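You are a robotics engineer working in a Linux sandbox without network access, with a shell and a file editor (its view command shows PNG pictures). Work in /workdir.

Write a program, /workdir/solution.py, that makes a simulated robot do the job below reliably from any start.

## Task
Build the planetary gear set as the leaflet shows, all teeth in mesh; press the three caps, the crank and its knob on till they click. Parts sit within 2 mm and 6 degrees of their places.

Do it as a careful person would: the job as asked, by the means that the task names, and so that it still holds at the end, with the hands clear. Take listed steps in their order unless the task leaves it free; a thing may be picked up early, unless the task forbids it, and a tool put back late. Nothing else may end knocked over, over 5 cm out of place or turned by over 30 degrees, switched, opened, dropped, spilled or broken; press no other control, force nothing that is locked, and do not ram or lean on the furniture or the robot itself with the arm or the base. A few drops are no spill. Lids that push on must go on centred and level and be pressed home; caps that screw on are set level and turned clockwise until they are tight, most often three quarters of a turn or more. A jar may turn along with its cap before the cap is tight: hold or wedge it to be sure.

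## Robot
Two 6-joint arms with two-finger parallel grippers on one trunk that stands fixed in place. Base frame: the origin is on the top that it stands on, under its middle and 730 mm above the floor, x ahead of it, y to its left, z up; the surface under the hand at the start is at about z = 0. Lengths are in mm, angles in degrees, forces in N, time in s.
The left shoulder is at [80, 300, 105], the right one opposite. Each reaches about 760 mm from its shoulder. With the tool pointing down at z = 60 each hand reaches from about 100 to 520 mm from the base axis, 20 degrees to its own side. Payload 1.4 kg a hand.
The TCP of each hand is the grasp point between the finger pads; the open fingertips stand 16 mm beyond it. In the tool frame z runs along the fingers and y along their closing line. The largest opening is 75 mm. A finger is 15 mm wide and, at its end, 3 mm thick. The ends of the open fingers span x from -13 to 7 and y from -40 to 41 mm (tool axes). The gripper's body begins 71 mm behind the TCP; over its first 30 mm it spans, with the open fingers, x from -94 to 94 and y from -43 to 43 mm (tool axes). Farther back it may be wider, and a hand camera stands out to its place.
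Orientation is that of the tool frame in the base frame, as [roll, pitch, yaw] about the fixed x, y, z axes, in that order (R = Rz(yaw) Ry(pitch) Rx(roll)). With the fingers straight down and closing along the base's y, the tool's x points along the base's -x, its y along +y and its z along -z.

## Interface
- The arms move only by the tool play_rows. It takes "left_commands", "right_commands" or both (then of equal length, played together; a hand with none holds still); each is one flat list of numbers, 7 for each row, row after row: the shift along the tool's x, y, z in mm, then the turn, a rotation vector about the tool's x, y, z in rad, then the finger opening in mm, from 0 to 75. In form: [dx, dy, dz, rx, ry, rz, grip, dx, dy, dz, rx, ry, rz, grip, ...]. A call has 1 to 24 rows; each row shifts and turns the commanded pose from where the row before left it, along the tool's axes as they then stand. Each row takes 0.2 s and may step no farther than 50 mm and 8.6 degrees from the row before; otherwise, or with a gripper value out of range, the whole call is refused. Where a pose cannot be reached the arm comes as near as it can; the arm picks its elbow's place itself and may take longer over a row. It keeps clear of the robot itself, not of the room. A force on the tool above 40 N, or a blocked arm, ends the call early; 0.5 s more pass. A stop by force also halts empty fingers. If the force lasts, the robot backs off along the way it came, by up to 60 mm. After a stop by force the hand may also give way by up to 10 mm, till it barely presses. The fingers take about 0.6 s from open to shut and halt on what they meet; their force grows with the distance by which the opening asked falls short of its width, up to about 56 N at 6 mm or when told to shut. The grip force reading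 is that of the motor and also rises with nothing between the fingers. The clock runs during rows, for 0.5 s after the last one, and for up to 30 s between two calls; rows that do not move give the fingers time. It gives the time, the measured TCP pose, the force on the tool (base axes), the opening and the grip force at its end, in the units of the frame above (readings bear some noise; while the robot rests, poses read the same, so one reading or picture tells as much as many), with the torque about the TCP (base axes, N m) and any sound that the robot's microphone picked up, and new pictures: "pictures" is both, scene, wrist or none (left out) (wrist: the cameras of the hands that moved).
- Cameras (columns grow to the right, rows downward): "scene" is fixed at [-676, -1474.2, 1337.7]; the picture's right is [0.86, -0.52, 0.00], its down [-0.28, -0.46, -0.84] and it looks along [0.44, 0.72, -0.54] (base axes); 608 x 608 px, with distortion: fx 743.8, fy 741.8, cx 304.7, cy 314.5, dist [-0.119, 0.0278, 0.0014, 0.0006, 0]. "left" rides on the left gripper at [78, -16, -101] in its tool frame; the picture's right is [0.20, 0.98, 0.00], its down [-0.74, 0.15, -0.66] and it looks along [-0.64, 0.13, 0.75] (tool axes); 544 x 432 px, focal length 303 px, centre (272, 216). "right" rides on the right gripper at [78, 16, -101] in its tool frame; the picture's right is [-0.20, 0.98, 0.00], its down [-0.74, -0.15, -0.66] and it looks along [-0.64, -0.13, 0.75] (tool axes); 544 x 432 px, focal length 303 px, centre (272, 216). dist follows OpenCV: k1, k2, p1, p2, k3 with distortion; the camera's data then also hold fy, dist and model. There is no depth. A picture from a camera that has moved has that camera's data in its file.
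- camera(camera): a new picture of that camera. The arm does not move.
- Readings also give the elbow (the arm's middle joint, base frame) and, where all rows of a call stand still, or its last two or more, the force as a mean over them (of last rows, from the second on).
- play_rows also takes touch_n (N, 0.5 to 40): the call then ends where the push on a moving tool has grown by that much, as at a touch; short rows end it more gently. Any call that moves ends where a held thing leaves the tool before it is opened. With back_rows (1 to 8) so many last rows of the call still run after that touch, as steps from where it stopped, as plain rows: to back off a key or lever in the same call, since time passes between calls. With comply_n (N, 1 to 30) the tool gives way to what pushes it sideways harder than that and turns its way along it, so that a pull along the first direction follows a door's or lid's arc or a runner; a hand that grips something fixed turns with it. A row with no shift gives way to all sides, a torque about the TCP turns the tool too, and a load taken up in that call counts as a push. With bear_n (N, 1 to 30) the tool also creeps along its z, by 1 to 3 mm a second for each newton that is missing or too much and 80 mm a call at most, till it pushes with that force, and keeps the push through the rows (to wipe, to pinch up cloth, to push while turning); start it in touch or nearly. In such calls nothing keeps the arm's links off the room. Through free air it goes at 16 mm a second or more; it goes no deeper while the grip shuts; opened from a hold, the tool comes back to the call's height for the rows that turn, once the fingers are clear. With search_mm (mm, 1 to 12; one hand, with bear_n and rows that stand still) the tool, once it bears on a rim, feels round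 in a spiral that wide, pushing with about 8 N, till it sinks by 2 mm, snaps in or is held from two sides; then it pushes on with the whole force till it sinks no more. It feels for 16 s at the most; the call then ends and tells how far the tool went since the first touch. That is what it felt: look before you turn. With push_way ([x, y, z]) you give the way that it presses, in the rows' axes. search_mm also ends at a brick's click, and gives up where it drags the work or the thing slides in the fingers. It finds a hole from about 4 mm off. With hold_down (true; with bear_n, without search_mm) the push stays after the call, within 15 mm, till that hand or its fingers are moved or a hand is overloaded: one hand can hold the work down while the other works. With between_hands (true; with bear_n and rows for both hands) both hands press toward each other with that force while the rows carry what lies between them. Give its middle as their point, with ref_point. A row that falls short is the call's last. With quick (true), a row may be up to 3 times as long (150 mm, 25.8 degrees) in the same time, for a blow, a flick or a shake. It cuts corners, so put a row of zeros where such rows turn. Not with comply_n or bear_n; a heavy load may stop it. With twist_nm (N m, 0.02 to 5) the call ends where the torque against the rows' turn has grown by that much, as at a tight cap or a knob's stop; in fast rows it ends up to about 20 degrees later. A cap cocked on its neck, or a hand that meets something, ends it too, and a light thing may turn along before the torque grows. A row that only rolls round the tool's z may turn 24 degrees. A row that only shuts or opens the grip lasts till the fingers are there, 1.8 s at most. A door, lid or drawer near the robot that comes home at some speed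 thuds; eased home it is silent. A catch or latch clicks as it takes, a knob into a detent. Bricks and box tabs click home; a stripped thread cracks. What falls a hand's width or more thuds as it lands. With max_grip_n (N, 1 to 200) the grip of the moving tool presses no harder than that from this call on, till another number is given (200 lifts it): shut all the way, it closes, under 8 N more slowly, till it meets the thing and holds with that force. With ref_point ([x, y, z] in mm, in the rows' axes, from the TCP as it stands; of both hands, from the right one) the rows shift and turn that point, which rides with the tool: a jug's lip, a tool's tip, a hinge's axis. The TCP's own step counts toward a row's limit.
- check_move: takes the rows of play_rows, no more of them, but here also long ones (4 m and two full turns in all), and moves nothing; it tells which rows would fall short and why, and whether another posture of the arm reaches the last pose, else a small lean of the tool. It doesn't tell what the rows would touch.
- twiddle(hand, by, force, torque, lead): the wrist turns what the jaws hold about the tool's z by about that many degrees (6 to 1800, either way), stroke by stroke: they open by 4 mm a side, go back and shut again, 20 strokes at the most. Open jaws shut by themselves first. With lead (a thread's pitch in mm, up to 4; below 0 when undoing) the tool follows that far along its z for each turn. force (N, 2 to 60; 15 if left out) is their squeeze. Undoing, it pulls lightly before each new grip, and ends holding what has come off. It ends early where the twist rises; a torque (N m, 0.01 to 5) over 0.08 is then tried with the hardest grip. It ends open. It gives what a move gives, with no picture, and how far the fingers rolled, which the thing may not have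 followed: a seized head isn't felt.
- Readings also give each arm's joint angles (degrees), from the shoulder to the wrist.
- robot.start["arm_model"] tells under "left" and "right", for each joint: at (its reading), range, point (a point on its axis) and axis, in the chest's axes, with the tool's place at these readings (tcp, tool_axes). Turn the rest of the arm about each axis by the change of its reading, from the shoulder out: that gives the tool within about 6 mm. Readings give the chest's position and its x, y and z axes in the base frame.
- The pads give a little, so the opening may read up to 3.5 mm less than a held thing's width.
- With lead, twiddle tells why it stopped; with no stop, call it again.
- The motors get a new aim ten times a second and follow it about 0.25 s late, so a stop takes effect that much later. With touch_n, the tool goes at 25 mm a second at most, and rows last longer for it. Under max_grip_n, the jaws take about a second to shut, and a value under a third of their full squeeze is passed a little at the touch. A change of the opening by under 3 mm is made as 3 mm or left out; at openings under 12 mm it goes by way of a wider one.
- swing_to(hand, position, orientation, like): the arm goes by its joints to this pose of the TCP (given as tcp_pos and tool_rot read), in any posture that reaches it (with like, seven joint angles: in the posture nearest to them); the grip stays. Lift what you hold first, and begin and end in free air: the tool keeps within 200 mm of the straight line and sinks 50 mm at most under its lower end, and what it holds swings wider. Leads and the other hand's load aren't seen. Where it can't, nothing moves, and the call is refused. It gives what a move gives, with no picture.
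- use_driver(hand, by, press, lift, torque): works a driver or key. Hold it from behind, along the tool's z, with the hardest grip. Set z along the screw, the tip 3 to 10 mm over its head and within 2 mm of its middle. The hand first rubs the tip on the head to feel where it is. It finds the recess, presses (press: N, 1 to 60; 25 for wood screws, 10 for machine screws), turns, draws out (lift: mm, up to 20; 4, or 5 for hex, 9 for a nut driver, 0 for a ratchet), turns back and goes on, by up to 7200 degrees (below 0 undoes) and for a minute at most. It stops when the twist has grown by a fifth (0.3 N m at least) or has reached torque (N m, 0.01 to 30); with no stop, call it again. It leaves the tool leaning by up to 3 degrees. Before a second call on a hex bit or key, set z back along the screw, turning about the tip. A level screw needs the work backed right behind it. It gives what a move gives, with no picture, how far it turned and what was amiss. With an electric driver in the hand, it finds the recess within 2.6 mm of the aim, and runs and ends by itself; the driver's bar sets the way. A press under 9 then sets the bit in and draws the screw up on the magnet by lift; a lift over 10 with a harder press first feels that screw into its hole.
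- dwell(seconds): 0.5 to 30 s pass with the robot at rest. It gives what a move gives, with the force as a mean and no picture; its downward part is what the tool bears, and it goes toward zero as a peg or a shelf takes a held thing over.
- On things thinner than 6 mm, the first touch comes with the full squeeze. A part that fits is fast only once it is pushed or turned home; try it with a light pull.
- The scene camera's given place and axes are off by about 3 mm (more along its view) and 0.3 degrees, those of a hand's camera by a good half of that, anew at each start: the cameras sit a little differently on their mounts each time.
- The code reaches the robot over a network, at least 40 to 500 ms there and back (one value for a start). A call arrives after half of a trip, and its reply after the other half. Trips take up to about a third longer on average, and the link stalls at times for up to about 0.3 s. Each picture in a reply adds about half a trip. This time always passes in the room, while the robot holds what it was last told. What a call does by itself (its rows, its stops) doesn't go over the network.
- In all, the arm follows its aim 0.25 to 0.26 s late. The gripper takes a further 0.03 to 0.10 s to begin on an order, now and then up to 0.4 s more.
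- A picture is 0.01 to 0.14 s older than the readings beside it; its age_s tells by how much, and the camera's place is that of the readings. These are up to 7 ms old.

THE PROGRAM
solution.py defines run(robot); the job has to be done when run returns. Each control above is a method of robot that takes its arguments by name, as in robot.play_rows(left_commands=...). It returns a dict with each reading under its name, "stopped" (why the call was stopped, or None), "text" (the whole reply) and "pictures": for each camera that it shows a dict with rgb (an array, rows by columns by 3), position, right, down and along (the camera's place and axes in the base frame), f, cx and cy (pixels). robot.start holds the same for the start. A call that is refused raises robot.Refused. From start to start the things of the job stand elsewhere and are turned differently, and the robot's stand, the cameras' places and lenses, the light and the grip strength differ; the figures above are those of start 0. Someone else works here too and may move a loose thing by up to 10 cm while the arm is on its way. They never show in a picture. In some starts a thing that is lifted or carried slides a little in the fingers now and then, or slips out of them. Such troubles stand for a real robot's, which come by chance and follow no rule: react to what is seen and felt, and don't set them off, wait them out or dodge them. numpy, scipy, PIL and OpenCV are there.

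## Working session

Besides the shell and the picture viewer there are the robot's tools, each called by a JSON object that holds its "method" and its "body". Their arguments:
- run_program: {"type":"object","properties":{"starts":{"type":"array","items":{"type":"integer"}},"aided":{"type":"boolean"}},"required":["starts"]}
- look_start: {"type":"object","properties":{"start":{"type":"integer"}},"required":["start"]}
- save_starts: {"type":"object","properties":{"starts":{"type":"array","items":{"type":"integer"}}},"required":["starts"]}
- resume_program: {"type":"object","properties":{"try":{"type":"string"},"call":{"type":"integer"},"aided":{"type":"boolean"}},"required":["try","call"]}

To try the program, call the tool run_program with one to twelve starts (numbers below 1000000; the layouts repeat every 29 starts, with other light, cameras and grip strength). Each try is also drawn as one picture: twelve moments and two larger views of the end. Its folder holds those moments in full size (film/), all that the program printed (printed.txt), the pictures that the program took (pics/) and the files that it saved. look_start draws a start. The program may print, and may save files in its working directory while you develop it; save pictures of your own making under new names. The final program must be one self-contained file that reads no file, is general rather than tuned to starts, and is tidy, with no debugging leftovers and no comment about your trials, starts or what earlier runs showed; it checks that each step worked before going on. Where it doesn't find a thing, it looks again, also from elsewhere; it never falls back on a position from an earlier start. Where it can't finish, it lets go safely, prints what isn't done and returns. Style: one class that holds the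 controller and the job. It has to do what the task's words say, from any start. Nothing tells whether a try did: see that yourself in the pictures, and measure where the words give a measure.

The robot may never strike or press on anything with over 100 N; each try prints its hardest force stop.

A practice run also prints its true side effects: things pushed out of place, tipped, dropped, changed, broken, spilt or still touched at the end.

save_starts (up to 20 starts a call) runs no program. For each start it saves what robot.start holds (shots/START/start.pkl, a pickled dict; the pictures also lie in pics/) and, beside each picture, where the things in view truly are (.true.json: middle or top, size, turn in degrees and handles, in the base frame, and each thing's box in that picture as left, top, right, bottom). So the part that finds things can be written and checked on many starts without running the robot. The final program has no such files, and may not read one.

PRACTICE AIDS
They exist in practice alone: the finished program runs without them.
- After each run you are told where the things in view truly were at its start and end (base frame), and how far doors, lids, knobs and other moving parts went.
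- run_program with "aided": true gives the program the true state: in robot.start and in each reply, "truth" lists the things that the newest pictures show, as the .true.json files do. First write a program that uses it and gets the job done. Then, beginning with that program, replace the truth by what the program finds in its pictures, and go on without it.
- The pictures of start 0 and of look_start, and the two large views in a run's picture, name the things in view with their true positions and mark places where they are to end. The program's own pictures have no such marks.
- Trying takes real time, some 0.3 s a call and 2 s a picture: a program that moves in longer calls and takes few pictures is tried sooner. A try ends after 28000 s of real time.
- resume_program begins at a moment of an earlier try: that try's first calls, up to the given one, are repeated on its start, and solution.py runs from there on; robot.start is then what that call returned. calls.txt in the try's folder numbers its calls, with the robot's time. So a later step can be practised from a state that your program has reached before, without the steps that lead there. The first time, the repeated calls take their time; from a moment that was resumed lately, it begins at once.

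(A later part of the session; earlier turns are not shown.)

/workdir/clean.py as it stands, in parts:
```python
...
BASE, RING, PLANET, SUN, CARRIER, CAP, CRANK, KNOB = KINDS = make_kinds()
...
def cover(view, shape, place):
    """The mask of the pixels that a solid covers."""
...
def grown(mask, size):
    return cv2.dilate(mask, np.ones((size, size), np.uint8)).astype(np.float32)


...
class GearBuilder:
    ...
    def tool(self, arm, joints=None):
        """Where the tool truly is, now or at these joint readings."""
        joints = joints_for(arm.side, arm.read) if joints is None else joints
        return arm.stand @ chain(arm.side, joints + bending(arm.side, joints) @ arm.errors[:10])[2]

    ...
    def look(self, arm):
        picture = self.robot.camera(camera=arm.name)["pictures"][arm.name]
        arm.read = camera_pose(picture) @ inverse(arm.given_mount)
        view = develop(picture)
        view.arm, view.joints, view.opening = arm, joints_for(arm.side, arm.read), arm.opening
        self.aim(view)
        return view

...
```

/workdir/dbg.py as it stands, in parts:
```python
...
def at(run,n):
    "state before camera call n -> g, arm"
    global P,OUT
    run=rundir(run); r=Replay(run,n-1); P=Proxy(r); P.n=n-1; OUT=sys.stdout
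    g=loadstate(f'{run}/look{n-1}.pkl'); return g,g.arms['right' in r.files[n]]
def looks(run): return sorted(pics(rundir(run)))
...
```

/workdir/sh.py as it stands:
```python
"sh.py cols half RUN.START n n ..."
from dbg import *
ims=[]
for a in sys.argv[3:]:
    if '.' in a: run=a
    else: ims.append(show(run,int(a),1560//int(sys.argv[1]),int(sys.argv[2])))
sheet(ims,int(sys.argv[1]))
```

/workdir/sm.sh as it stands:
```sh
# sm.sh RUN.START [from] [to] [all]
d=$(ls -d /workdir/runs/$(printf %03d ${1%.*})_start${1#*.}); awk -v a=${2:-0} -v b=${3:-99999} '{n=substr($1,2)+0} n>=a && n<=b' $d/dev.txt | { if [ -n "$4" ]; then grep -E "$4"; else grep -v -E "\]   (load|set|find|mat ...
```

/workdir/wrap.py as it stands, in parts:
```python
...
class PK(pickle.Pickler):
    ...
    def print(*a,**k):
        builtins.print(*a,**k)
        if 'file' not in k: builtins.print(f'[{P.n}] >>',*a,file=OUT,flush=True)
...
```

{"method": "run_program", "body": {"starts": [3,5,6,7]}}

```text
start 3: the program ran to its end; ended at 1000 s after 667 calls; force stops 0; side effects: none; picture: runs/021_start3/film.png
truly, at the start (base frame, mm): gear base middle [401.0, 70.0, 18.0], turned -81.0 degrees; ring gear middle [433.0, 229.0, 6.0], turned -87.0 degrees; planet gear middle [333.0, -41.0, 6.0], turned -138.0 degrees; planet gear middle [398.0, -196.0, 6.0], turned 162.0 degrees; planet gear middle [335.0, -111.0, 6.0], turned -157.0 degrees; sun gear middle [185.0, -93.0, 21.0], turned 114.0 degrees; planet carrier middle [418.0, -69.0, 4.0], turned 126.0 degrees; pin cap middle [295.0, -214.0, 6.0], turned -144.0 degrees; pin cap middle [476.0, -154.0, 6.0], turned -86.0 degrees; pin cap middle [390.0, -142.0, 6.0], turned 164.0 degrees; crank arm middle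 [258.0, -121.0, 9.0], turned 113.0 degrees; crank knob middle [277.0, 123.0, 7.0], turned 152.0 degrees; vise head middle [390.0, -305.0, 23.0], turned -98.0 degrees; square stem middle [485.0, -330.0, 60.0], turned -90.0 degrees; brass sleeve middle [400.0, -375.0, 18.0], turned -82.0 degrees; rotary crank middle [317.0, -319.0, 12.0], turned -80.0 degrees
truly, at the end (base frame, mm): gear base middle [400.0, 72.0, 18.0], turned -80.0 degrees; ring gear middle [401.0, 72.0, 15.0], turned -21.0 degrees; planet gear middle [390.0, 44.0, 15.0], turned 84.0 degrees; planet gear middle [430.0, 77.0, 15.0], turned 172.0 degrees; planet gear middle [381.0, 95.0, 15.0], turned -39.0 degrees; sun gear middle [400.0, 72.0, 30.0], turned 162.0 degrees; planet carrier middle [398.0, 66.0, 25.0], turned 159.0 degrees; pin cap middle [381.0, 95.0, 36.0], turned 10.0 degrees; pin cap middle [430.0, 77.0, 36.0], turned 105.0 degrees; pin cap middle [390.0, 44.0, 36.0], turned -53.0 degrees; crank arm middle [383.0, 78.0, 52.0], turned 162.0 degrees; crank knob middle [277.0, 123.0, 7.0], turned 152.0 degrees; knurled nut middle [320.0, -400.0, 7.0], turned 90.0 degrees; rotary crank middle [317.0, -319.0, 12.0], turned -80.0 degrees; brass sleeve middle [400.0, -375.0, 18.0], turned -82.0 degrees; vise head middle [390.0, -305.0, 23.0], turned -98.0 degrees
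Setback: no hand can take the crank knob to its place
Setback: no hand can take the crank knob to its place
Setback: the crank knob is no longer there
Setback: no hand can take the crank knob to its place
Setback: something is in the way of the left hand
Setback: the crank knob is no longer there
Setback: no hand can take the crank knob to its place
Setback: no hand can take the crank knob to its place

start 5: the program ran to its end; ended at 1234 s after 721 calls; force stops 0; side effects: none; picture: runs/021_start5/film.png
truly, at the start (base frame, mm): gear base middle [418.0, -31.0, 18.0], turned -88.0 degrees; ring gear middle [394.0, 264.0, 6.0], turned 102.0 degrees; planet gear middle [235.0, -182.0, 6.0], turned -57.0 degrees; planet gear middle [294.0, -58.0, 6.0], turned 73.0 degrees; planet gear middle [432.0, -145.0, 6.0], turned 83.0 degrees; sun gear middle [219.0, -28.0, 21.0], turned 64.0 degrees; planet carrier middle [266.0, 203.0, 4.0], turned -172.0 degrees; pin cap middle [252.0, 116.0, 6.0], turned -22.0 degrees; pin cap middle [290.0, 30.0, 6.0], turned 121.0 degrees; pin cap middle [494.0, 110.0, 6.0], turned -37.0 degrees; crank arm middle [152.0, -23.0, 9.0], turned 80.0 degrees; crank knob middle [324.0, -253.0, 7.0], turned 119.0 degrees; vise head middle [390.0, -355.0, 23.0], turned -98.0 degrees; rotary crank middle [317.0, -369.0, 12.0], turned -80.0 degrees; brass sleeve middle [400.0, -425.0, 18.0], turned -82.0 degrees; knurled nut middle [320.0, -450.0, 7.0], turned 90.0 degrees
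truly, at the end (base frame, mm): gear base middle [416.0, -32.0, 18.0], turned -89.0 degrees; ring gear middle [416.0, -32.0, 15.0], turned -109.0 degrees; planet gear middle [446.0, -32.0, 15.0], turned -75.0 degrees; planet gear middle [401.0, -7.0, 15.0], turned 166.0 degrees; planet gear middle [402.0, -58.0, 15.0], turned 105.0 degrees; sun gear middle [417.0, -32.0, 30.0], turned 122.0 degrees; planet carrier middle [424.0, -32.0, 25.0], turned -89.0 degrees; pin cap middle [446.0, -32.0, 36.0], turned 113.0 degrees; pin cap middle [401.0, -7.0, 36.0], turned 5.0 degrees; pin cap middle [402.0, -59.0, 36.0], turned 152.0 degrees; crank arm middle [432.0, -23.0, 52.0], turned 32.0 degrees; crank knob middle [256.0, 4.0, 7.0], turned -32.0 degrees; rotary crank middle [317.0, -369.0, 12.0], turned -80.0 degrees; knurled nut middle [320.0, -450.0, 7.0], turned 90.0 degrees; vise head middle [390.0, -355.0, 23.0], turned -98.0 degrees; brass sleeve middle [400.0, -425.0, 18.0], turned -82.0 degrees
Setback: the crank knob cannot be put down there
Setback: the crank knob is no longer there
Setback: the crank knob is no longer there
Setback: no hand can take the crank knob to its place
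Setback: no hand can take the crank knob to its place
Setback: no hand can take the crank knob to its place
Setback: no hand can take the crank knob to its place
Setback: no hand can take the crank knob to its place

start 6: the program ran to its end; ended at 1091 s after 680 calls; force stops 0; side effects: none; picture: runs/021_start6/film.png
truly, at the start (base frame, mm): gear base middle [371.0, -63.0, 18.0], turned -113.0 degrees; ring gear middle [402.0, 214.0, 6.0], turned -128.0 degrees; planet gear middle [120.0, -80.0, 6.0], turned 90.0 degrees; planet gear middle [236.0, 4.0, 6.0], turned -141.0 degrees; planet gear middle [175.0, -166.0, 6.0], turned -62.0 degrees; sun gear middle [419.0, -212.0, 21.0], turned 151.0 degrees; planet carrier middle [153.0, 47.0, 4.0], turned 93.0 degrees; pin cap middle [271.0, 142.0, 6.0], turned 180.0 degrees; pin cap middle [352.0, -227.0, 6.0], turned -158.0 degrees; pin cap middle [397.0, 73.0, 6.0], turned -18.0 degrees; crank arm middle [387.0, -320.0, 9.0], turned -106.0 degrees; crank knob middle [251.0, -57.0, 7.0], turned 134.0 degrees; square stem middle [435.0, -380.0, 60.0], turned -90.0 degrees; vise head middle [340.0, -355.0, 23.0], turned -98.0 degrees; brass sleeve middle [350.0, -425.0, 18.0], turned -82.0 degrees; rotary crank middle [267.0, -369.0, 12.0], turned -80.0 degrees
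truly, at the end (base frame, mm): gear base middle [369.0, -63.0, 18.0], turned -113.0 degrees; ring gear middle [369.0, -63.0, 15.0], turned -30.0 degrees; planet gear middle [346.0, -81.0, 15.0], turned 89.0 degrees; planet gear middle [397.0, -74.0, 15.0], turned 177.0 degrees; planet gear middle [365.0, -33.0, 15.0], turned 29.0 degrees; sun gear middle [370.0, -62.0, 30.0], turned 92.0 degrees; planet carrier middle [368.0, -56.0, 25.0], turned 8.0 degrees; pin cap middle [397.0, -74.0, 36.0], turned -76.0 degrees; pin cap middle [365.0, -33.0, 36.0], turned -17.0 degrees; pin cap middle [345.0, -81.0, 36.0], turned -173.0 degrees; crank arm middle [388.0, -62.0, 52.0], turned 2.0 degrees; crank knob middle [251.0, -57.0, 7.0], turned 134.0 degrees; knurled nut middle [270.0, -450.0, 7.0], turned 90.0 degrees; rotary crank middle [267.0, -369.0, 12.0], turned -80.0 degrees; brass sleeve middle [350.0, -425.0, 18.0], turned -82.0 degrees; vise head middle [340.0, -355.0, 23.0], turned -98.0 degrees
Setback: the pin cap does not show in the fingers
Setback: the pin cap does not show in the fingers
Setback: the pin cap does not show in the fingers
Setback: the pin cap does not show in the fingers
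Setback: the pin cap does not show in the fingers
Setback: the pin cap does not show in the fingers
Setback: the pin cap does not show in the fingers
Setback: the pin cap does not show in the fingers
Setback: the crank knob is no longer there
Setback: something is in the way of the right hand
Setback: the crank knob is no longer there
Setback: something is in the way of the right hand
Setback: the crank knob is no longer there
Setback: a pose is beyond the right arm
Setback: the crank knob is no longer there
Setback: something is in the way of the right hand

start 7: the program ran to its end; ended at 1117 s after 831 calls; force stops 0; side effects: none; picture: runs/021_start7/film.png
truly, at the start (base frame, mm): gear base middle [421.0, 206.0, 18.0], turned 1.0 degrees; ring gear middle [140.0, 46.0, 6.0], turned 82.0 degrees; planet gear middle [381.0, -53.0, 6.0], turned -88.0 degrees; planet gear middle [315.0, -227.0, 6.0], turned -170.0 degrees; planet gear middle [501.0, -264.0, 6.0], turned 4.0 degrees; sun gear middle [281.0, -31.0, 21.0], turned 178.0 degrees; planet carrier middle [239.0, 266.0, 4.0], turned 114.0 degrees; pin cap middle [424.0, -76.0, 6.0], turned -95.0 degrees; pin cap middle [359.0, -253.0, 6.0], turned 12.0 degrees; crank arm middle [222.0, -269.0, 9.0], turned -153.0 degrees; crank knob middle [239.0, -136.0, 7.0], turned 89.0 degrees; square stem middle [435.0, -380.0, 60.0], turned -90.0 degrees; vise head middle [340.0, -355.0, 23.0], turned -98.0 degrees; brass sleeve middle [350.0, -425.0, 18.0], turned -82.0 degrees; rotary crank middle [267.0, -369.0, 12.0], turned -80.0 degrees; knurled nut middle [270.0, -450.0, 7.0], turned 90.0 degrees
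truly, at the end (base frame, mm): gear base middle [422.0, 209.0, 18.0], turned 2.0 degrees; ring gear middle [422.0, 209.0, 15.0], turned -159.0 degrees; crank arm middle [440.0, 211.0, 52.0], turned 6.0 degrees; knurled nut middle [270.0, -450.0, 7.0], turned 90.0 degrees; rotary crank middle [267.0, -369.0, 12.0], turned -80.0 degrees; brass sleeve middle [350.0, -425.0, 18.0], turned -82.0 degrees; vise head middle [340.0, -355.0, 23.0], turned -98.0 degrees; jaw shaft middle [255.0, -580.0, 24.0], turned 90.0 degrees; square stem middle [435.0, -380.0, 60.0], turned -90.0 degrees; vise pedestal middle [370.0, -570.0, 16.0], turned -90.0 degrees; bobbin rest middle [272.0, -768.0, 23.0], turned -93.0 degrees; travel vise leaflet middle [594.0, -570.0, 133.0], turned -90.0 degrees
Setback: the pin cap does not show in the fingers
Setback: the pin cap does not show in the fingers
Setback: the pin cap does not show in the fingers
Setback: the pin cap does not show in the fingers
Setback: the pin cap does not show in the fingers
Setback: the crank knob did not go on
Setback: the crank knob is not in its place
Setback: the crank knob is not to be seen
Setback: the crank knob is not to be seen
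```

```bash
cd /workdir; for s in 3 5 6 7; do echo == $s; n=$(grep -n "SEAT crank" runs/021_start$s/dev.txt | head -1 | sed 's/.*\[\([0-9]*\) .*/\1/'); W=150 sh sm.sh 21.$s $n 9999 "PLAN|find|>>|knob|lowered|lined|press|SEAT" | head -32; done
```

```text
== 3
[460 596] SEAT crank 0.6 True
[460] >> Setback: no hand can take the crank knob to its place
[491 653]     crank knob (272.1,122.3,20.0 h-28.1 t180.0) 1.97 [ 0.02 -0.02]
[491] >> Setback: no hand can take the crank knob to its place
[520 708]     crank knob (270.8,122.6 h152.4) 3.28 [ 0.01 -0.01]
[520 708] PLAN crank knob (270.8,122.6 h152.4) left (272,123,23 yaw-148 pitch-0)
[523 722]   find (280.6,115.5,7.5 h-118.5 t90.0) moved 55.8 [ 0.01 -0.01]
[524 724] PLAN crank knob (280.6,115.5,7.5 h-118.5 t90.0) left (265,124,17 yaw-28 pitch25)
[527 731]   find (281.9,118.0,7.5 h152.1 t90.0) moved 2.8 [ 0.02 -0.02]
[534] >> Setback: the crank knob is no longer there
[564 791]     crank knob (271.9,122.7,20.0 h-29.2 t180.0) 2.74 [ 0.02 -0.02]
[564] >> Setback: no hand can take the crank knob to its place
[593 849]     crank knob (271.3,122.7 h20.9) 2.71 [ 0.02 -0.02]
[593 849] PLAN crank knob (271.3,122.7 h20.9) left (270,122,23 yaw21 pitch-0)
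[596 865]   find (282.7,116.9,7.5 h61.4 t90.0) moved 56.0 [ 0.02 -0.02]
[597 867] PLAN crank knob (282.7,116.9,7.5 h61.4 t90.0) left (271,124,18 yaw-29 pitch-0) rest (288.8,-4.8,7.5 h151.4 t90.0)
[599 870]   find (281.0,116.6,7.5 h152.1 t90.0) moved 1.8 [ 0.03 -0.03]
[601] >> Setback: something is in the way of the left hand
[601 876] PLAN crank knob (281.0,116.6,7.5 h152.1 t90.0) left (264,125,16 yaw-28 pitch30)
[604 884]   find (281.0,117.2,7.5 h152.2 t90.0) moved 0.6 [ 0.06 -0.06]
[609] >> Setback: the crank knob is no longer there
[638 940]     crank knob (270.8,122.3,20.0 h-28.6 t180.0) 2.95 [ 0.02 -0.02]
[638] >> Setback: no hand can take the crank knob to its place
[667 1000]     crank knob (271.6,123.1,20.0 h-179.5 t180.0) 2.97 [ 0.01 -0.01]
[667] >> Setback: no hand can take the crank knob to its place
== 5
[489 749] SEAT crank 0.5 True
[489 749] PLAN crank knob (310.8,-266.0,7.5 h120.4 t90.0) right (301,-250,16 yaw-60 pitch30)
[492 758]   find (309.0,-267.5,7.5 h118.2 t90.0) moved 2.6 [ 0.01 -0.01]
[497 764]   find (300.0,-249.1,7.5 h-66.9 t90.0) moved 106.9 [ 0.06 -0.06]
[498 766] PLAN crank knob (300.0,-249.1,7.5 h-66.9 t90.0) right (305,-261,18 yaw113 pitch-0) rest (236.1,9.2,7.5 h-66.9 t90.0)
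[501 777]   find (300.3,-249.7,7.5 h-61.2 t90.0) moved 3.5 [ 0.07 -0.07]
[506 782]   find (300.3,-248.5,7.5 h-62.5 t90.0) moved 1.4 [ 0.06 -0.06]
[509 785]   find (300.2,-247.7,7.5 h-62.1 t90.0) moved 0.8 [ 0.07 -0.07]
[513] >> Setback: the crank knob cannot be put down there
[523 813] PLAN crank knob (231.0,5.7,7.5 h-32.3 t90.0) right (247,-4,16 yaw148 pitch30)
[526 824]   find (232.0,5.4,7.5 h-32.2 t90.0) moved 1.0 [ 0.51 -0.51]
[532] >> Setback: the crank knob is no longer there
[563 895]     crank knob (237.6,0.1,7.5 h-32.3 t90.0) 0.79 [ 0.01 -0.01]
[563 895] PLAN crank knob (237.6,0.1,7.5 h-32.3 t90.0) right (253,-10,16 yaw148 pitch30)
[566 912]   find (231.7,5.8,7.5 h-31.9 t90.0) moved 8.2 [ 0.05 -0.05]
[574] >> Setback: the crank knob is no longer there
[605 987]     crank knob (239.6,0.7,20.0 h-30.0 t180.0) 3.68 [ 0.05 -0.05]
[605] >> Setback: no hand can take the crank knob to its place
[634 1047]     crank knob (240.5,0.5,20.0 h177.2 t180.0) 2.17 [ 0.01 -0.01]
[634] >> Setback: no hand can take the crank knob to its place
[663 1110]     crank knob (239.7,1.5,20.0 h-30.6 t180.0) 3.98 [ 0.03 -0.03]
[663] >> Setback: no hand can take the crank knob to its place
[692 1170]     crank knob (239.4,0.1,20.0 h179.0 t180.0) 2.33 [ 0.03 -0.03]
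[692] >> Setback: no hand can take the crank knob to its place
[721 1234]     crank knob (239.7,1.3,20.0 h-28.8 t180.0) 4.41 [ 0.04 -0.04]
[721] >> Setback: no hand can take the crank knob to its place
== 6
[474 657] SEAT crank 1.5 True
[474 657] PLAN crank knob (243.9,-46.4,7.5 h-46.4 t90.0) right (257,-60,16 yaw134 pitch30)
[477 665]   find (244.0,-46.9,7.5 h-47.0 t90.0) moved 0.6 [ 0.36 -0.36]
[480 668]   find (244.7,-47.0,7.5 h-47.3 t90.0) moved 0.8 [ 0.4 -0.4]
[484] >> Setback: the crank knob is no longer there
[515 732]     crank knob (245.2,-49.2,7.5 h-46.2 t90.0) 2.38 [ 0.02 -0.02]
[515 732] PLAN crank knob (245.2,-49.2,7.5 h-46.2 t90.0) right (258,-63,16 yaw134 pitch30)
[518 749]   find (244.8,-47.0,7.5 h-47.0 t90.0) moved 2.4 [ 0.03 -0.03]
[520] >> Setback: something is in the way of the right hand
[520 755] PLAN crank knob (244.8,-47.0,7.5 h-47.0 t90.0) right (258,-61,16 yaw133 pitch30)
[523 764]   find (244.3,-47.1,7.5 h-46.8 t90.0) moved 0.5 [ 0.06 -0.06]
[527 768]   find (244.3,-47.0,7.5 h-47.3 t90.0) moved 0.3 [ 0.12 -0.12]
[532] >> Setback: the crank knob is no longer there
[563 834]     crank knob (244.0,-51.0,7.5 h-45.1 t90.0) 4.68 [ 0.02 -0.02]
[563 834] PLAN crank knob (244.0,-51.0,7.5 h-45.1 t90.0) right (257,-64,16 yaw135 pitch30)
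[566 849]   find (244.7,-47.1,7.5 h-46.9 t90.0) moved 4.2 [ 0. -0.]
[568] >> Setback: something is in the way of the right hand
[568 855] PLAN crank knob (244.7,-47.1,7.5 h-46.9 t90.0) right (257,-61,16 yaw133 pitch30)
[571 864]   find (243.7,-46.3,7.5 h-46.9 t90.0) moved 1.2 [ 0.02 -0.02]
[575 868]   find (244.5,-46.8,7.5 h-47.0 t90.0) moved 0.9 [ 0.03 -0.03]
[582] >> Setback: the crank knob is no longer there
[613 934]     crank knob (248.9,-51.7 h-3.8) 2.38 [ 0.02 -0.02]
[613 934] PLAN crank knob (248.9,-51.7 h-3.8) right (248,-52,23 yaw-4 pitch-0)
[616 952]   find (258.8,-61.1,7.5 h43.8 t90.0) moved 56.2 [ 0.02 -0.02]
[617 954] PLAN crank knob (258.8,-61.1,7.5 h43.8 t90.0) right (247,-49,17 yaw-47 pitch20)
[619 958]   find (257.9,-60.6,7.5 h133.7 t90.0) moved 1.1 [ 0.03 -0.03]
[619] >> Setback: a pose is beyond the right arm
[619 958] PLAN crank knob (257.9,-60.6,7.5 h133.7 t90.0) right (245,-47,16 yaw-46 pitch30)
[621 961]   find (256.9,-61.3,7.5 h133.9 t90.0) moved 1.3 [ 0.05 -0.05]
[626 966]   find (258.1,-61.9,7.5 h134.0 t90.0) moved 1.4 [ 0.04 -0.04]
[628 968]   find (243.3,-46.7,7.5 h-45.6 t90.0) moved 109.8 [ 0.04 -0.04]
[629 971] PLAN crank knob (243.3,-46.7,7.5 h-45.6 t90.0) right (256,-60,16 yaw134 pitch30)
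== 7
[549 713] SEAT crank 0.4 True
[549 713] PLAN crank knob (252.7,-127.5,7.5 h-91.5 t90.0) right (252,-141,18 yaw89 pitch-0) rest (288.5,-5.2,7.5 h148.5 t90.0)
[553 727]   find (253.8,-128.2,7.5 h-91.4 t90.0) moved 1.3 [ 0.09 -0.09]
[559 732]   find (253.8,-128.5,7.5 h-91.3 t90.0) moved 0.3 [ 0.16 -0.16]
[562 734]   find (254.5,-128.1,7.5 h-92.1 t90.0) moved 0.9 [ 0.12 -0.12]
[579 758] PLAN crank knob (272.0,5.5,7.5 h-31.5 t90.0) left (281,-0,18 yaw-32 pitch-0) rest (274.8,-8.5,7.5 h58.5 t90.0)
[584 774]   find (270.7,6.5,7.5 h-31.0 t90.0) moved 1.6 [ 0.26 -0.26]
[588 778]   find (271.7,6.8,7.5 h-31.0 t90.0) moved 1.0 [ 0.33 -0.33]
[593 781]   find (271.4,6.4,7.5 h-30.7 t90.0) moved 0.5 [ 0.35 -0.35]
[605 798] PLAN crank knob (274.6,-8.5,7.5 h59.5 t90.0) left (284,8,16 yaw-121 pitch30)
[608 809]   find (274.3,-8.4,7.5 h59.7 t90.0) moved 0.3 [ 0.56 -0.56]
[614 814]   find (273.6,-9.8,7.5 h59.7 t90.0) moved 1.6 [ 0.53 -0.53]
[617 816]   find (272.4,-11.0,7.5 h58.2 t90.0) moved 1.9 [ 0.46 -0.46]
[647 848]   lined (1.9,-38.2,50.5 h-27.6) (471,197,79 yaw-115 pitch-59) [-0.04 -0.32 11.58 -0.08  0.11  0.01]
[657 867]   lowered 8.8 [ 1.54  3.05  9.1   0.57 -0.85 -3.06]
[658] >> Setback: the crank knob did not go on
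[677 893] PLAN crank knob (284.1,8.6,7.5 h-121.7 t90.0) left (279,-0,18 yaw-122 pitch-0) rest (274.7,-8.5,7.5 h58.3 t90.0)
[679 896]   find (285.5,8.7,7.5 h-121.9 t90.0) moved 1.3 [ 0.44 -0.44]
[686 902]   find (285.7,9.5,7.5 h-121.9 t90.0) moved 0.9 [ 0.44 -0.44]
[688 904]   find (285.8,9.1,7.5 h-121.1 t90.0) moved 0.6 [ 0.42 -0.42]
[708 932] PLAN crank knob (275.5,-8.4,7.5 h58.8 t90.0) left (285,8,16 yaw-121 pitch30)
[711 942]   find (272.7,-8.4,7.5 h59.1 t90.0) moved 2.8 [ 0.91 -0.91]
[719 948]   find (273.0,-9.1,7.5 h59.1 t90.0) moved 0.7 [ 0.9 -0.9]
[722 951]   find (273.0,-9.9,7.5 h60.1 t90.0) moved 1.0 [ 0.89 -0.89]
[743 976]   lined (3.6,-37.8,50.5 h-39.5) (473,202,80 yaw-125 pitch-60) [ 0.22 -0.04 12.18 -0.12 -0.1   0.11]
[748 981]   lowered 0.9 [ 0.47 -0.45  1.01  0.19 -0.15 -0.13]
[751 986]   press 20 F [1.65, -0.58, 21.87] peak [-1.3 -0.3 -5.5] after [ 0.8  1.1  0.   0.8 -0.2 -0.5] 
[754 992]   press 28 F [1.9, -0.06, 29.51] peak [ -3.   -0.6 -11.6] after [-0.9 -1.2  0.5  0.9  0.7 -0.9] 
[757 994] SEAT crank knob 2.0 False
[757 994] PRESS_ON crank knob 1.9547219594303276
[771 1016]   press 28 F [-1.47, 0.09, 22.28] peak [ -1.7   0.5 -15.8] after [ -1.8   0.8 -11.3   0.2   1.4   0.2] 
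[773 1018] SEAT crank knob None False
```

```bash
cd /workdir && cat pic.py | head -40; sed -n '/def sheet/,/def svviews/p' off.py; python - <<'E'
from dbg import *
for r in ('21.3','21.5','21.6','21.7'): print(r,[n for n in looks(r) if n>455 and (r!='21.3' or n>519)][:60])
E
```

```text
"pic.py run cols scale call[:x0,y0,x1,y1]..."
import sys,glob,os,cv2,numpy as np
def pics(run):
    calls=[int(l.split()[0]) for l in open(run+'/calls.txt') if 'camera' in l]
    files=sorted((f for f in glob.glob(run+'/pics/*.png') if not os.path.basename(f).startswith('000')),key=lambda f:int(os.path.basename(f).split('_')[0]))
    return dict(zip(calls,files))
def rundir(s): return s if '/' in s else glob.glob('/workdir/runs/%03d_start%s'%(int(s.split('.')[0]),s.split('.')[1]))[0]
if __name__=='__main__':
    cols,sc=int(sys.argv[1]),float(sys.argv[2]); ims=[]
    for a in sys.argv[3:]:
        if '.' in a: P=pics(rundir(a)); continue
        n,*c=a.split(':'); n=max(k for k in P if k<=int(n)); im=cv2.imread(P[n])
        x0,y0,x1,y1=map(int,c[0].split(',')) if c and c[0] else (172,70,372,270) if c else (0,0,544,340)
        im=im[y0:y1,x0:x1][::-1,::-1]; im=(255*(im/255.)**.8).astype('u1')
        im=cv2.resize(im,None,fx=sc,fy=sc,interpolation=cv2.INTER_CUBIC if sc>=1 else cv2.INTER_AREA); cv2.putText(im,str(n),(3,14),0,0.5,(255,0,255),1); ims.append(im)
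    H=max(i.shape[0] for i in ims);W=max(i.shape[1] for i in ims)
    ims=[np.pad(i,((0,H-i.shape[0]),(0,W-i.shape[1]),(0,0))) for i in ims]
    while len(ims)%cols: ims.append(ims[0]*0)
    cv2.imwrite('/workdir/v/a.png',np.vstack([np.hstack(ims[i:i+cols]) for i in range(0,len(ims),cols)]))
def sheet(ims,cols=4,name='/workdir/v/a.png'):
    ims=list(ims)
    while len(ims)%cols: ims.append(ims[0]*0)
    cv2.imwrite(name,np.vstack([np.hstack(ims[i:i+cols]) for i in range(0,len(ims),cols)]))
def overlay(v,items,size=420,box=None,gam=.75,text=''):
    S=[outline(v,sh,pl,hid) for sh,pl,hid in items]; u=np.vstack([s[1] for s in S])
    lo,hi=(u.min(0),u.max(0)) if box is None else np.array(box).reshape(2,2); c=(lo+hi)/2; k=size/((hi-lo).max()+16)
    M=np.array([[k,0,size/2-k*c[0]],[0,k,size/2-k*c[1]]]); im=cv2.warpAffine((255*(v.image.clip(0,255)[...,::-1]/255.)**gam).astype('u1'),M,(size,size),flags=cv2.INTER_CUBIC)
    for p in u@M[:,:2].T+M[:,2]: cv2.circle(im,(int(p[0]*8),int(p[1]*8)),7,(255,0,255),-1,cv2.LINE_AA,3)
    im=im[::-1,::-1].copy(); cv2.putText(im,text,(3,14),0,.45,(0,255,255),1); return im
NAMES={'gear base':BASE,'ring gear':RING,'planet gear':PLANET,'sun gear':SUN,'planet carrier':CARRIER,'pin cap':CAP,'crank arm':CRANK,'crank knob':KNOB}
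def svviews(run):
21.3 [520, 523, 527, 533, 537, 539, 541, 543, 545, 547, 549, 552, 554, 556, 558, 560, 562, 564, 566, 568, 570, 572, 574, 576, 578, 581, 583, 585, 587, 589, 591, 593, 596, 599, 604, 608, 611, 613, 615, 617, 619, 621, 623, 626, 628, 630, 632, 634, 636, 638, 640, 642, 644, 646, 648, 650, 652, 655, 657, 659]
21.5 [459, 462, 466, 469, 475, 489, 492, 497, 501, 506, 509, 513, 517, 526, 531, 536, 538, 540, 542, 544, 546, 548, 551, 553, 555, 557, 559, 561, 563, 566, 573, 578, 580, 582, 584, 586, 588, 590, 593, 595, 597, 599, 601, 603, 605, 607, 609, 611, 613, 615, 617, 619, 622, 624, 626, 628, 630, 632, 634, 636]
21.6 [474, 477, 480, 483, 488, 490, 492, 494, 496, 498, 500, 503, 505, 507, 509, 511, 513, 515, 518, 523, 527, 531, 536, 538, 540, 542, 544, 546, 548, 551, 553, 555, 557, 559, 561, 563, 566, 571, 575, 581, 586, 588, 590, 592, 594, 596, 598, 601, 603, 605, 607, 609, 611, 613, 616, 619, 621, 626, 628, 632]
21.7 [457, 460, 462, 464, 468, 471, 475, 486, 491, 497, 499, 502, 505, 516, 520, 523, 526, 528, 532, 549, 553, 559, 562, 569, 572, 584, 588, 593, 596, 599, 608, 614, 617, 628, 631, 636, 660, 663, 679, 686, 688, 698, 701, 711, 719, 722, 728, 731, 734, 757, 760, 764, 773, 775, 777, 779, 781, 783, 785, 787]
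```

```bash
cd /workdir && python pic.py 6 1.25 21.3 523: 527: 533: 599: 604: 608: 21.5 492: 497: 509: 513: 526: 531: 21.6 477: 480: 483: 527: 531: 626: 21.7 617: 628: 636: 734: 757: 773:
```

```text
(no output)
```

View /workdir/v/a.png

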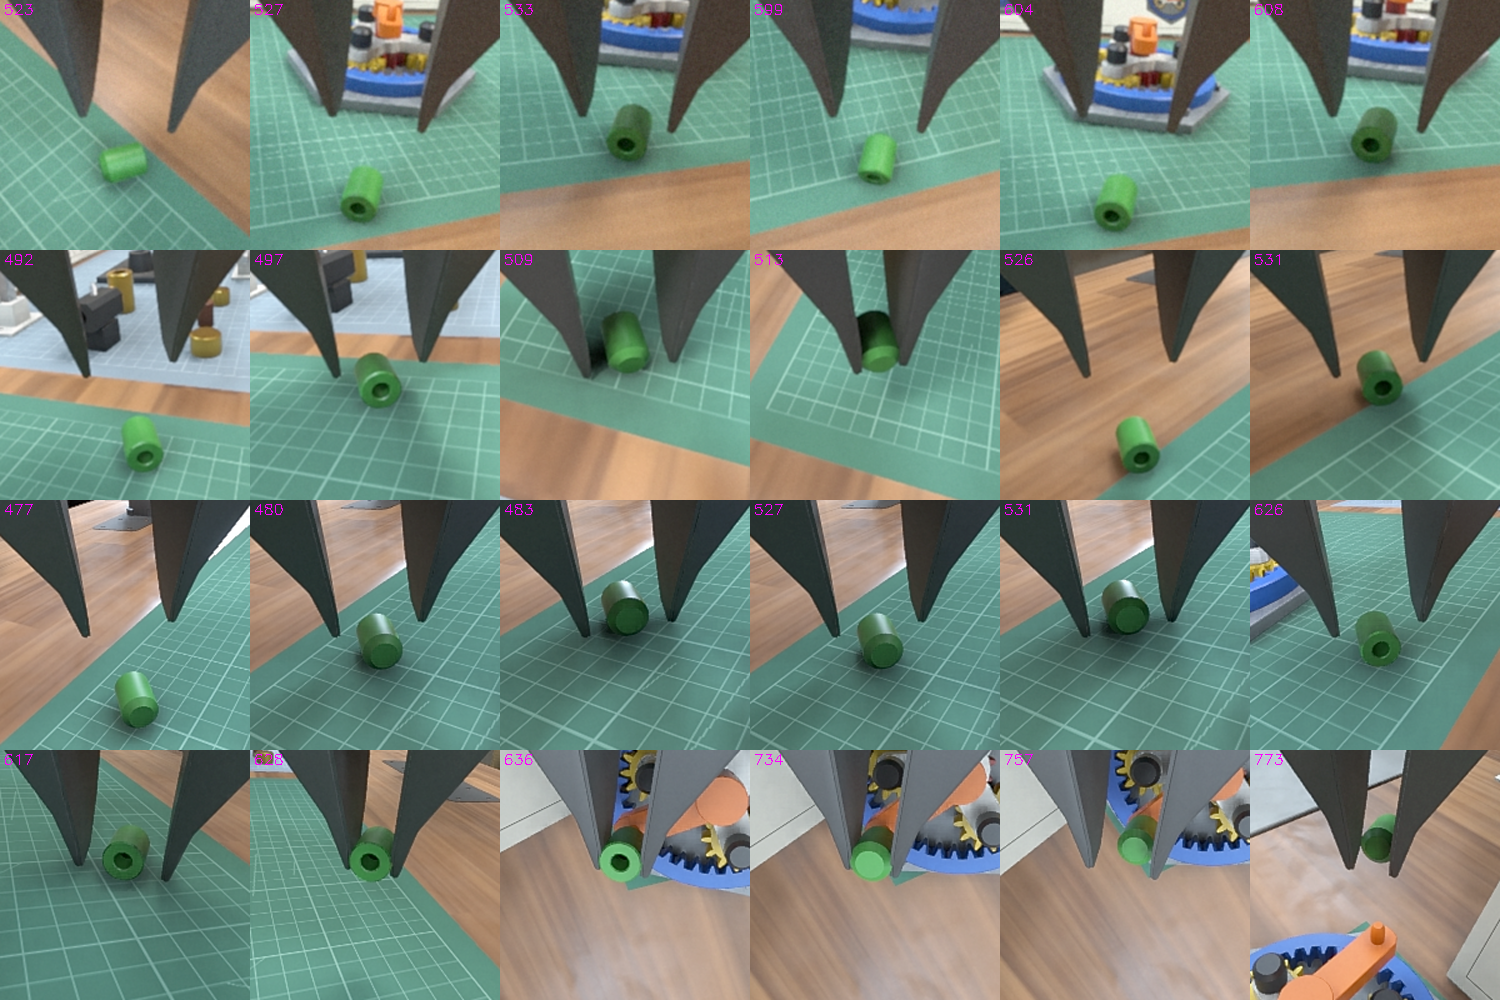

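```bash
cd /workdir && cat lg.py; python lg.py runs/021_start6 515 521; python lg.py runs/021_start6 566 569; python lg.py runs/021_start7 744 757
```

```text
import pickle,sys,numpy as np
L=pickle.load(open(sys.argv[1]+'/log.pkl','rb'))
for i in range(int(sys.argv[2]),int(sys.argv[3])+1):
    e=L[i]; a=e['_args']
    if e['_name']!='play_rows': print(i,e['_name']); continue
    h='left' if 'left_commands' in a else 'right'; r=np.array(a[h+'_commands']).reshape(-1,7)
    print(i,e['clock'],h[0],len(r),r[:,:3].sum(0).round(1),np.degrees(r[:,3:6].sum(0)).round(1),r[-1,6],{k:v for k,v in a.items() if 'comm' not in k and k!='push_way'},e[h+'_tcp_pos'],e[h+'_tool_rot'],'F',e[h+'_wrist_force'],e[h+'_opening'],e[h+'_grip_force'],e['stopped'] or '',e.get('heard',''))
515 camera
516 743.5 r 24 [-65.5 183.3  28.7] [-1.370e+01  1.000e-01 -1.258e+02] 29.0 {} [322.3, -293.8, 145.3] [177.1, 8.1, -128.2] F [-3.1, -1.0, -1.9] 28.7 0.1  
517 748.9 r 24 [-204.6   14.3  133.5] [-12.2 -23.9 -82.2] 29.0 {} [259.0, -60.9, 65.6] [-178.3, 32.1, -42.7] F [-0.4, 0.4, 1.3] 28.7 0.0  
518 camera
519 753.9 r 24 [0.  1.  0.9] [ 81.8   5.4 -49.8] 29.0 {} [259.3, -59.3, 64.2] [-108.8, 9.2, -16.3] F [0.7, 0.0, 0.1] 28.7 0.1  
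520 754.9 r 1 [-0.7 -4.8 -1.6] [ 0.  0. -0.] 29.0 {} [258.4, -61.4, 66.3] [-109.1, 9.4, -16.5] F [-1.0, 2.4, -4.3] 28.7 0.0  
521 761.5 r 24 [22.  -7.7 25.9] [-45.8   0.7  23.5] 29.0 {} [276.3, -55.8, 63.8] [-160.0, 27.6, -35.7] F [-2.7, -3.4, -1.3] 28.7 0.0  
566 camera
567 854.2 r 24 [-0.1  0.3  1.8] [ 81.7   6.  -49.9] 29.0 {} [259.8, -61.0, 65.1] [-109.0, 8.4, -15.4] F [-0.1, -0.3, 1.0] 28.6 0.0  
568 855.1 r 1 [-0.7 -4.8 -1.7] [ 0.  0. -0.] 29.0 {} [257.8, -62.5, 68.4] [-109.2, 8.7, -15.4] F [-1.3, -0.1, -1.4] 28.6 0.1  
569 861.9 r 24 [21.7 -8.7 26. ] [-45.3   0.4  24.8] 29.0 {} [274.8, -56.3, 65.2] [-159.7, 28.2, -35.2] F [-4.1, -3.0, -1.6] 28.6 0.0  
744 977.3 l 3 [-4.9  0.9  3.1] [ 0. -0.  0.] 0.0 {} [472.8, 204.7, 69.6] [-161.9, -56.1, 34.5] F [0.9, -1.8, 1.5] 13.7 57.9  
745 978.3 l 2 [-4.3  0.8  2.1] [0. 0. 0.] 0.0 {} [472.3, 203.6, 64.4] [-161.4, -56.0, 33.9] F [0.2, 0.5, -0.1] 13.7 58.5  
746 979.0 l 1 [-1.  0.  1.] [ 0.  -0.  -0.2] 0.0 {} [472.2, 204.1, 63.3] [-161.5, -56.1, 34.1] F [-0.1, 0.8, 1.3] 13.7 58.1  
747 979.8 l 1 [-1.7  0.4  1. ] [-0. -0. -0.] 0.0 {} [472.8, 203.8, 63.1] [-161.8, -56.3, 34.3] F [0.8, 0.0, 1.3] 13.7 58.1  
748 980.7 l 1 [ 2.8  0.2 -1.1] [-0.   0.1 -0.2] 0.0 {} [472.4, 203.4, 63.2] [-161.4, -56.3, 33.8] F [-2.7, 3.9, 0.4] 13.7 58.2  
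749 983.5 l 11 [-100.1   -5.    45.6] [  2.5 -21.8   7.7] 0.0 {} [471.1, 203.1, 57.7] [-158.4, -54.0, 30.4] F [0.9, -0.4, 22.2] 13.7 57.7  
750 985.1 l 5 [ 77.2   2.6 -43.4] [-2.2 17.6 -5.8] 0.0 {} [471.9, 203.8, 62.2] [-161.1, -56.0, 33.3] F [0.7, 1.1, 4.1] 13.7 57.8  
751 985.9 l 1 [19.6 -0.6 -8.9] [-0.4  4.2 -1.3] 0.0 {} [473.2, 204.5, 63.2] [-160.3, -56.9, 32.4] F [1.6, -2.7, -0.6] 13.7 57.6  
752 989.2 l 14 [-137.4   -8.    68.1] [  3.7 -30.   10.3] 0.0 {} [470.2, 203.9, 51.6] [-155.5, -53.0, 27.1] F [2.1, -1.3, 30.1] 13.7 58.1  
753 991.1 l 6 [105.8   5.  -63. ] [-3.2 24.9 -7.8] 0.0 {} [472.5, 203.1, 60.8] [-159.2, -56.1, 30.7] F [-1.5, 3.4, 6.2] 13.7 57.7  
754 991.9 l 1 [ 25.9   0.3 -13.6] [-0.7  5.7 -1.2] 0.0 {} [472.3, 203.3, 63.7] [-158.2, -56.8, 29.7] F [-1.3, 2.6, -0.7] 13.7 58.1  
755 992.9 l 1 [0. 0. 0.] [0. 0. 0.] 21.0 {} [473.4, 203.5, 62.7] [-159.0, -56.8, 30.4] F [-0.4, -1.4, 1.3] 20.7 0.0  
756 994.1 l 3 [17.1 -3.7 -9.8] [-0.   0.4 -0.1] 21.0 {} [473.2, 203.7, 78.4] [-158.3, -56.6, 29.7] F [0.9, -0.1, -0.7] 20.7 0.1  
757 camera
```

```bash
cd /workdir && cat > k1.py <<'E'
import dbg
from dbg import *
L=[('21.3',[523,533,608]),('21.5',[492,509,531]),('21.6',[477,483,626]),('21.7',[559,617,636])]
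ims=[]
for r,ns in L:
    for n in ns:
        g,arm=at(r,n); dbg.OUT=open('/dev/null','w'); v=g.look(arm)
        k=[p for p in g.loose if p.kind is KNOB][0]
        pl=v.tool@arm.in_hand if arm.held else k.pose
        m=cover(v,KNOB.shape,pl); inn=(cv2.erode(m,np.ones((7,7)))>0)&(v.hand<.5); out=(grown(m,25)>grown(m,11))&(v.hand<.5)
        def st(px):
            R,Gc,B=px.T; top=px.max(1)+8
            return np.percentile((Gc-R)/top,[10,50,90]).round(2),np.percentile((Gc-B)/top,[10,50,90]).round(2),np.median(px,0).round()
        print(r,n,*st(v.image[inn]),'|',*st(v.image[out]))
E
python k1.py
```

```text
21.3 523 [0.36 0.41 0.52] [0.34 0.42 0.52] [ 86. 158.  91.] | [-0.27  0.33  0.37] [0.12 0.15 0.19] [ 84. 124. 102.]
21.3 533 [0.42 0.48 0.58] [0.21 0.39 0.56] [35. 75. 42.] | [0.41 0.44 0.47] [-0.04 -0.01  0.02] [ 69. 128. 129.]
21.3 608 [0.43 0.51 0.61] [0.21 0.44 0.57] [34. 78. 40.] | [0.38 0.47 0.49] [-0.03 -0.    0.04] [ 80. 147. 146.]
21.5 492 [0.49 0.55 0.61] [0.28 0.42 0.46] [ 61. 133.  83.] | [-0.2   0.39  0.41] [-0.06 -0.04  0.12] [ 81. 139. 141.]
21.5 509 [0.42 0.48 0.53] [0.43 0.49 0.52] [41. 90. 42.] | [0.3  0.34 0.37] [0.08 0.1  0.12] [55. 88. 80.]
21.5 531 [0.15 0.41 0.53] [0.34 0.46 0.55] [30. 59. 28.] | [-0.39 -0.37  0.25] [0.06 0.12 0.14] [157. 102.  81.]
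21.6 477 [0.31 0.46 0.56] [0.26 0.49 0.53] [ 67. 131.  63.] | [0.3  0.36 0.38] [0.12 0.14 0.15] [ 79. 130. 111.]
21.6 483 [0.13 0.5  0.56] [0.08 0.48 0.51] [21. 53. 24.] | [-0.14  0.32  0.36] [0.1  0.12 0.14] [ 69. 107.  92.]
21.6 626 [0.41 0.53 0.62] [0.37 0.5  0.59] [34. 81. 36.] | [0.33 0.39 0.4 ] [0.1  0.12 0.14] [ 67. 112.  97.]
21.7 559 [0.36 0.45 0.51] [0.27 0.44 0.51] [ 55. 106.  56.] | [0.3  0.36 0.38] [0.07 0.09 0.11] [ 61. 102.  92.]
21.7 617 [0.21 0.47 0.55] [0.34 0.46 0.56] [36. 73. 35.] | [0.18 0.24 0.26] [0.08 0.1  0.13] [67. 93. 81.]
21.7 636 [0.22 0.4  0.59] [0.37 0.43 0.64] [48. 95. 42.] | [-0.31 -0.23  0.17] [-0.33  0.14  0.16] [168. 128. 106.]
```

```bash
cd /workdir && W=150 sh sm.sh 21.6 330 440 "PLAN|>>|load|lowered|SEAT" | head -50; W=150 sh sm.sh 21.7 380 500 "PLAN|>>|load|lowered|SEAT" | head -40
```

```text
[331] >> Setback: the pin cap does not show in the fingers
[333 464]   load [ 0.06  0.09 -0.03 -0.01  0.28 -0.11] 0.88/7  
[337] >> Setback: the pin cap does not show in the fingers
[339 470]   load [ 0.05  0.18  0.15 -0.03 -0.65 -0.23] 1.00/8  
[344 475]   load [ 0.01  0.01 -0.07  0.03  0.56  0.07] 1.00/8  
[348] >> Setback: the pin cap does not show in the fingers
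[350 480]   load [ 0.05 -0.31  0.02  0.04 -0.44  0.37] 1.00/8  
[354 484]   load [ 0.3   0.67 -0.05 -0.2   0.79 -1.05] 1.00/8  
[358] >> Setback: the pin cap does not show in the fingers
[360 490]   load [-0.   -0.84 -0.08  0.28  0.15  1.35] 1.00/9  
[365] >> Setback: the pin cap does not show in the fingers
[367 497]   load [-0.32  0.39  0.19 -0.11 -1.17 -0.58] 0.88/7  
[371 501]   load [ 0.17  0.27 -0.15 -0.07  1.17 -0.4 ] 0.75/6  
[381 512]   lowered 0.6 [-0.15  0.27  0.79  0.04 -0.14 -0.13]
[387 520] SEAT pin cap -0.4 True
[387 520] PLAN pin cap (269.2,215.0 h-31.1) left (270,214,18 yaw-31 pitch-15)
[405 549]   load [-0.59  0.13 -0.03 -0.09 -0.42 -0.48] 1.00/9  
[408 557]   load [-0.22 -0.02 -0.23 -0.01  1.25 -0.01] 0.78/7  
[413 562]   load [ 0.4  -0.25  0.19  0.21 -0.8   1.02] 1.00/8  
[425 581]   lowered 0.2 [ 2.19  1.33  0.1  -0.07 -0.13  0.08]
[431 590] SEAT pin cap -0.3 True
[431 590] PLAN crank (271.6,-291.0 h-179.5) right (270,-291,18 yaw1 pitch-0) rest (224.2,68.9,0.0 h-29.5)
[436 607] PLAN crank (393.4,-300.2 h-105.4) right (394,-295,17 yaw-95 pitch20)
[383 485]   load [-0.43 -0.03  0.11 -0.01 -1.07 -0.02] 0.75/6  
[385 490]   load [-0.   -0.04  0.04  0.   -0.26  0.05] 1.00/8  
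[389 493]   load [ 0.09 -0.08 -0.09  0.02  0.78  0.16] 0.75/6  
[408 510]   lowered 1.2 [ 0.49 -0.68  1.43 -0.28 -0.18  0.07]
[414 517] SEAT pin cap -0.6 True
[414 517] PLAN pin cap (373.4,-258.1 h-1.2) right (372,-258,18 yaw-1 pitch-0) rest (280.0,0.0,0.0 h-1.2)
[426 535]   load [ 0.59  0.06  0.25 -0.03  0.   -0.07] 1.00/9  
[428 541]   load [-0.21 -0.09 -0.11  0.03 -0.    0.1 ] 0.70/7  
[435 549] PLAN pin cap (280.0,1.4 h-1.3) left (279,1,18 yaw-1 pitch-0)
[451 574]   load [-0.1  -0.03  0.14  0.    0.11  0.04] 1.00/8  
[453 580]   load [ 0.02  0.11  0.07 -0.02  0.1  -0.17] 1.00/8  
[457] >> Setback: the pin cap does not show in the fingers
[460] >> Setback: the pin cap does not show in the fingers
[462] >> Setback: the pin cap does not show in the fingers
[464 595]   load [ 0.21 -0.11  0.02  0.02 -0.    0.16] 1.00/8  
[468 598]   load [-0.04  0.05  0.01  0.01 -0.04 -0.07] 1.00/8  
[471 601]   load [-0.08 -0.06 -0.01 -0.01  0.07  0.1 ] 1.00/8  
[475 604]   load [-0.    0.01 -0.01 -0.   -0.01 -0.02] 1.00/8  
[480 609]   lowered 0.8 [-0.07  0.31  0.88  0.   -0.37  0.07]
[486 616] SEAT pin cap -0.5 True
[486 616] PLAN crank (252.7,-264.4 h-154.0) right (252,-265,18 yaw36 pitch-5) rest (281.3,18.1,0.0 h-94.0)
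```

```bash
cd /workdir && python sh.py 4 38 21.6 331 344 348 371 413 21.7 389 457 475
```

```text
(no output)
```

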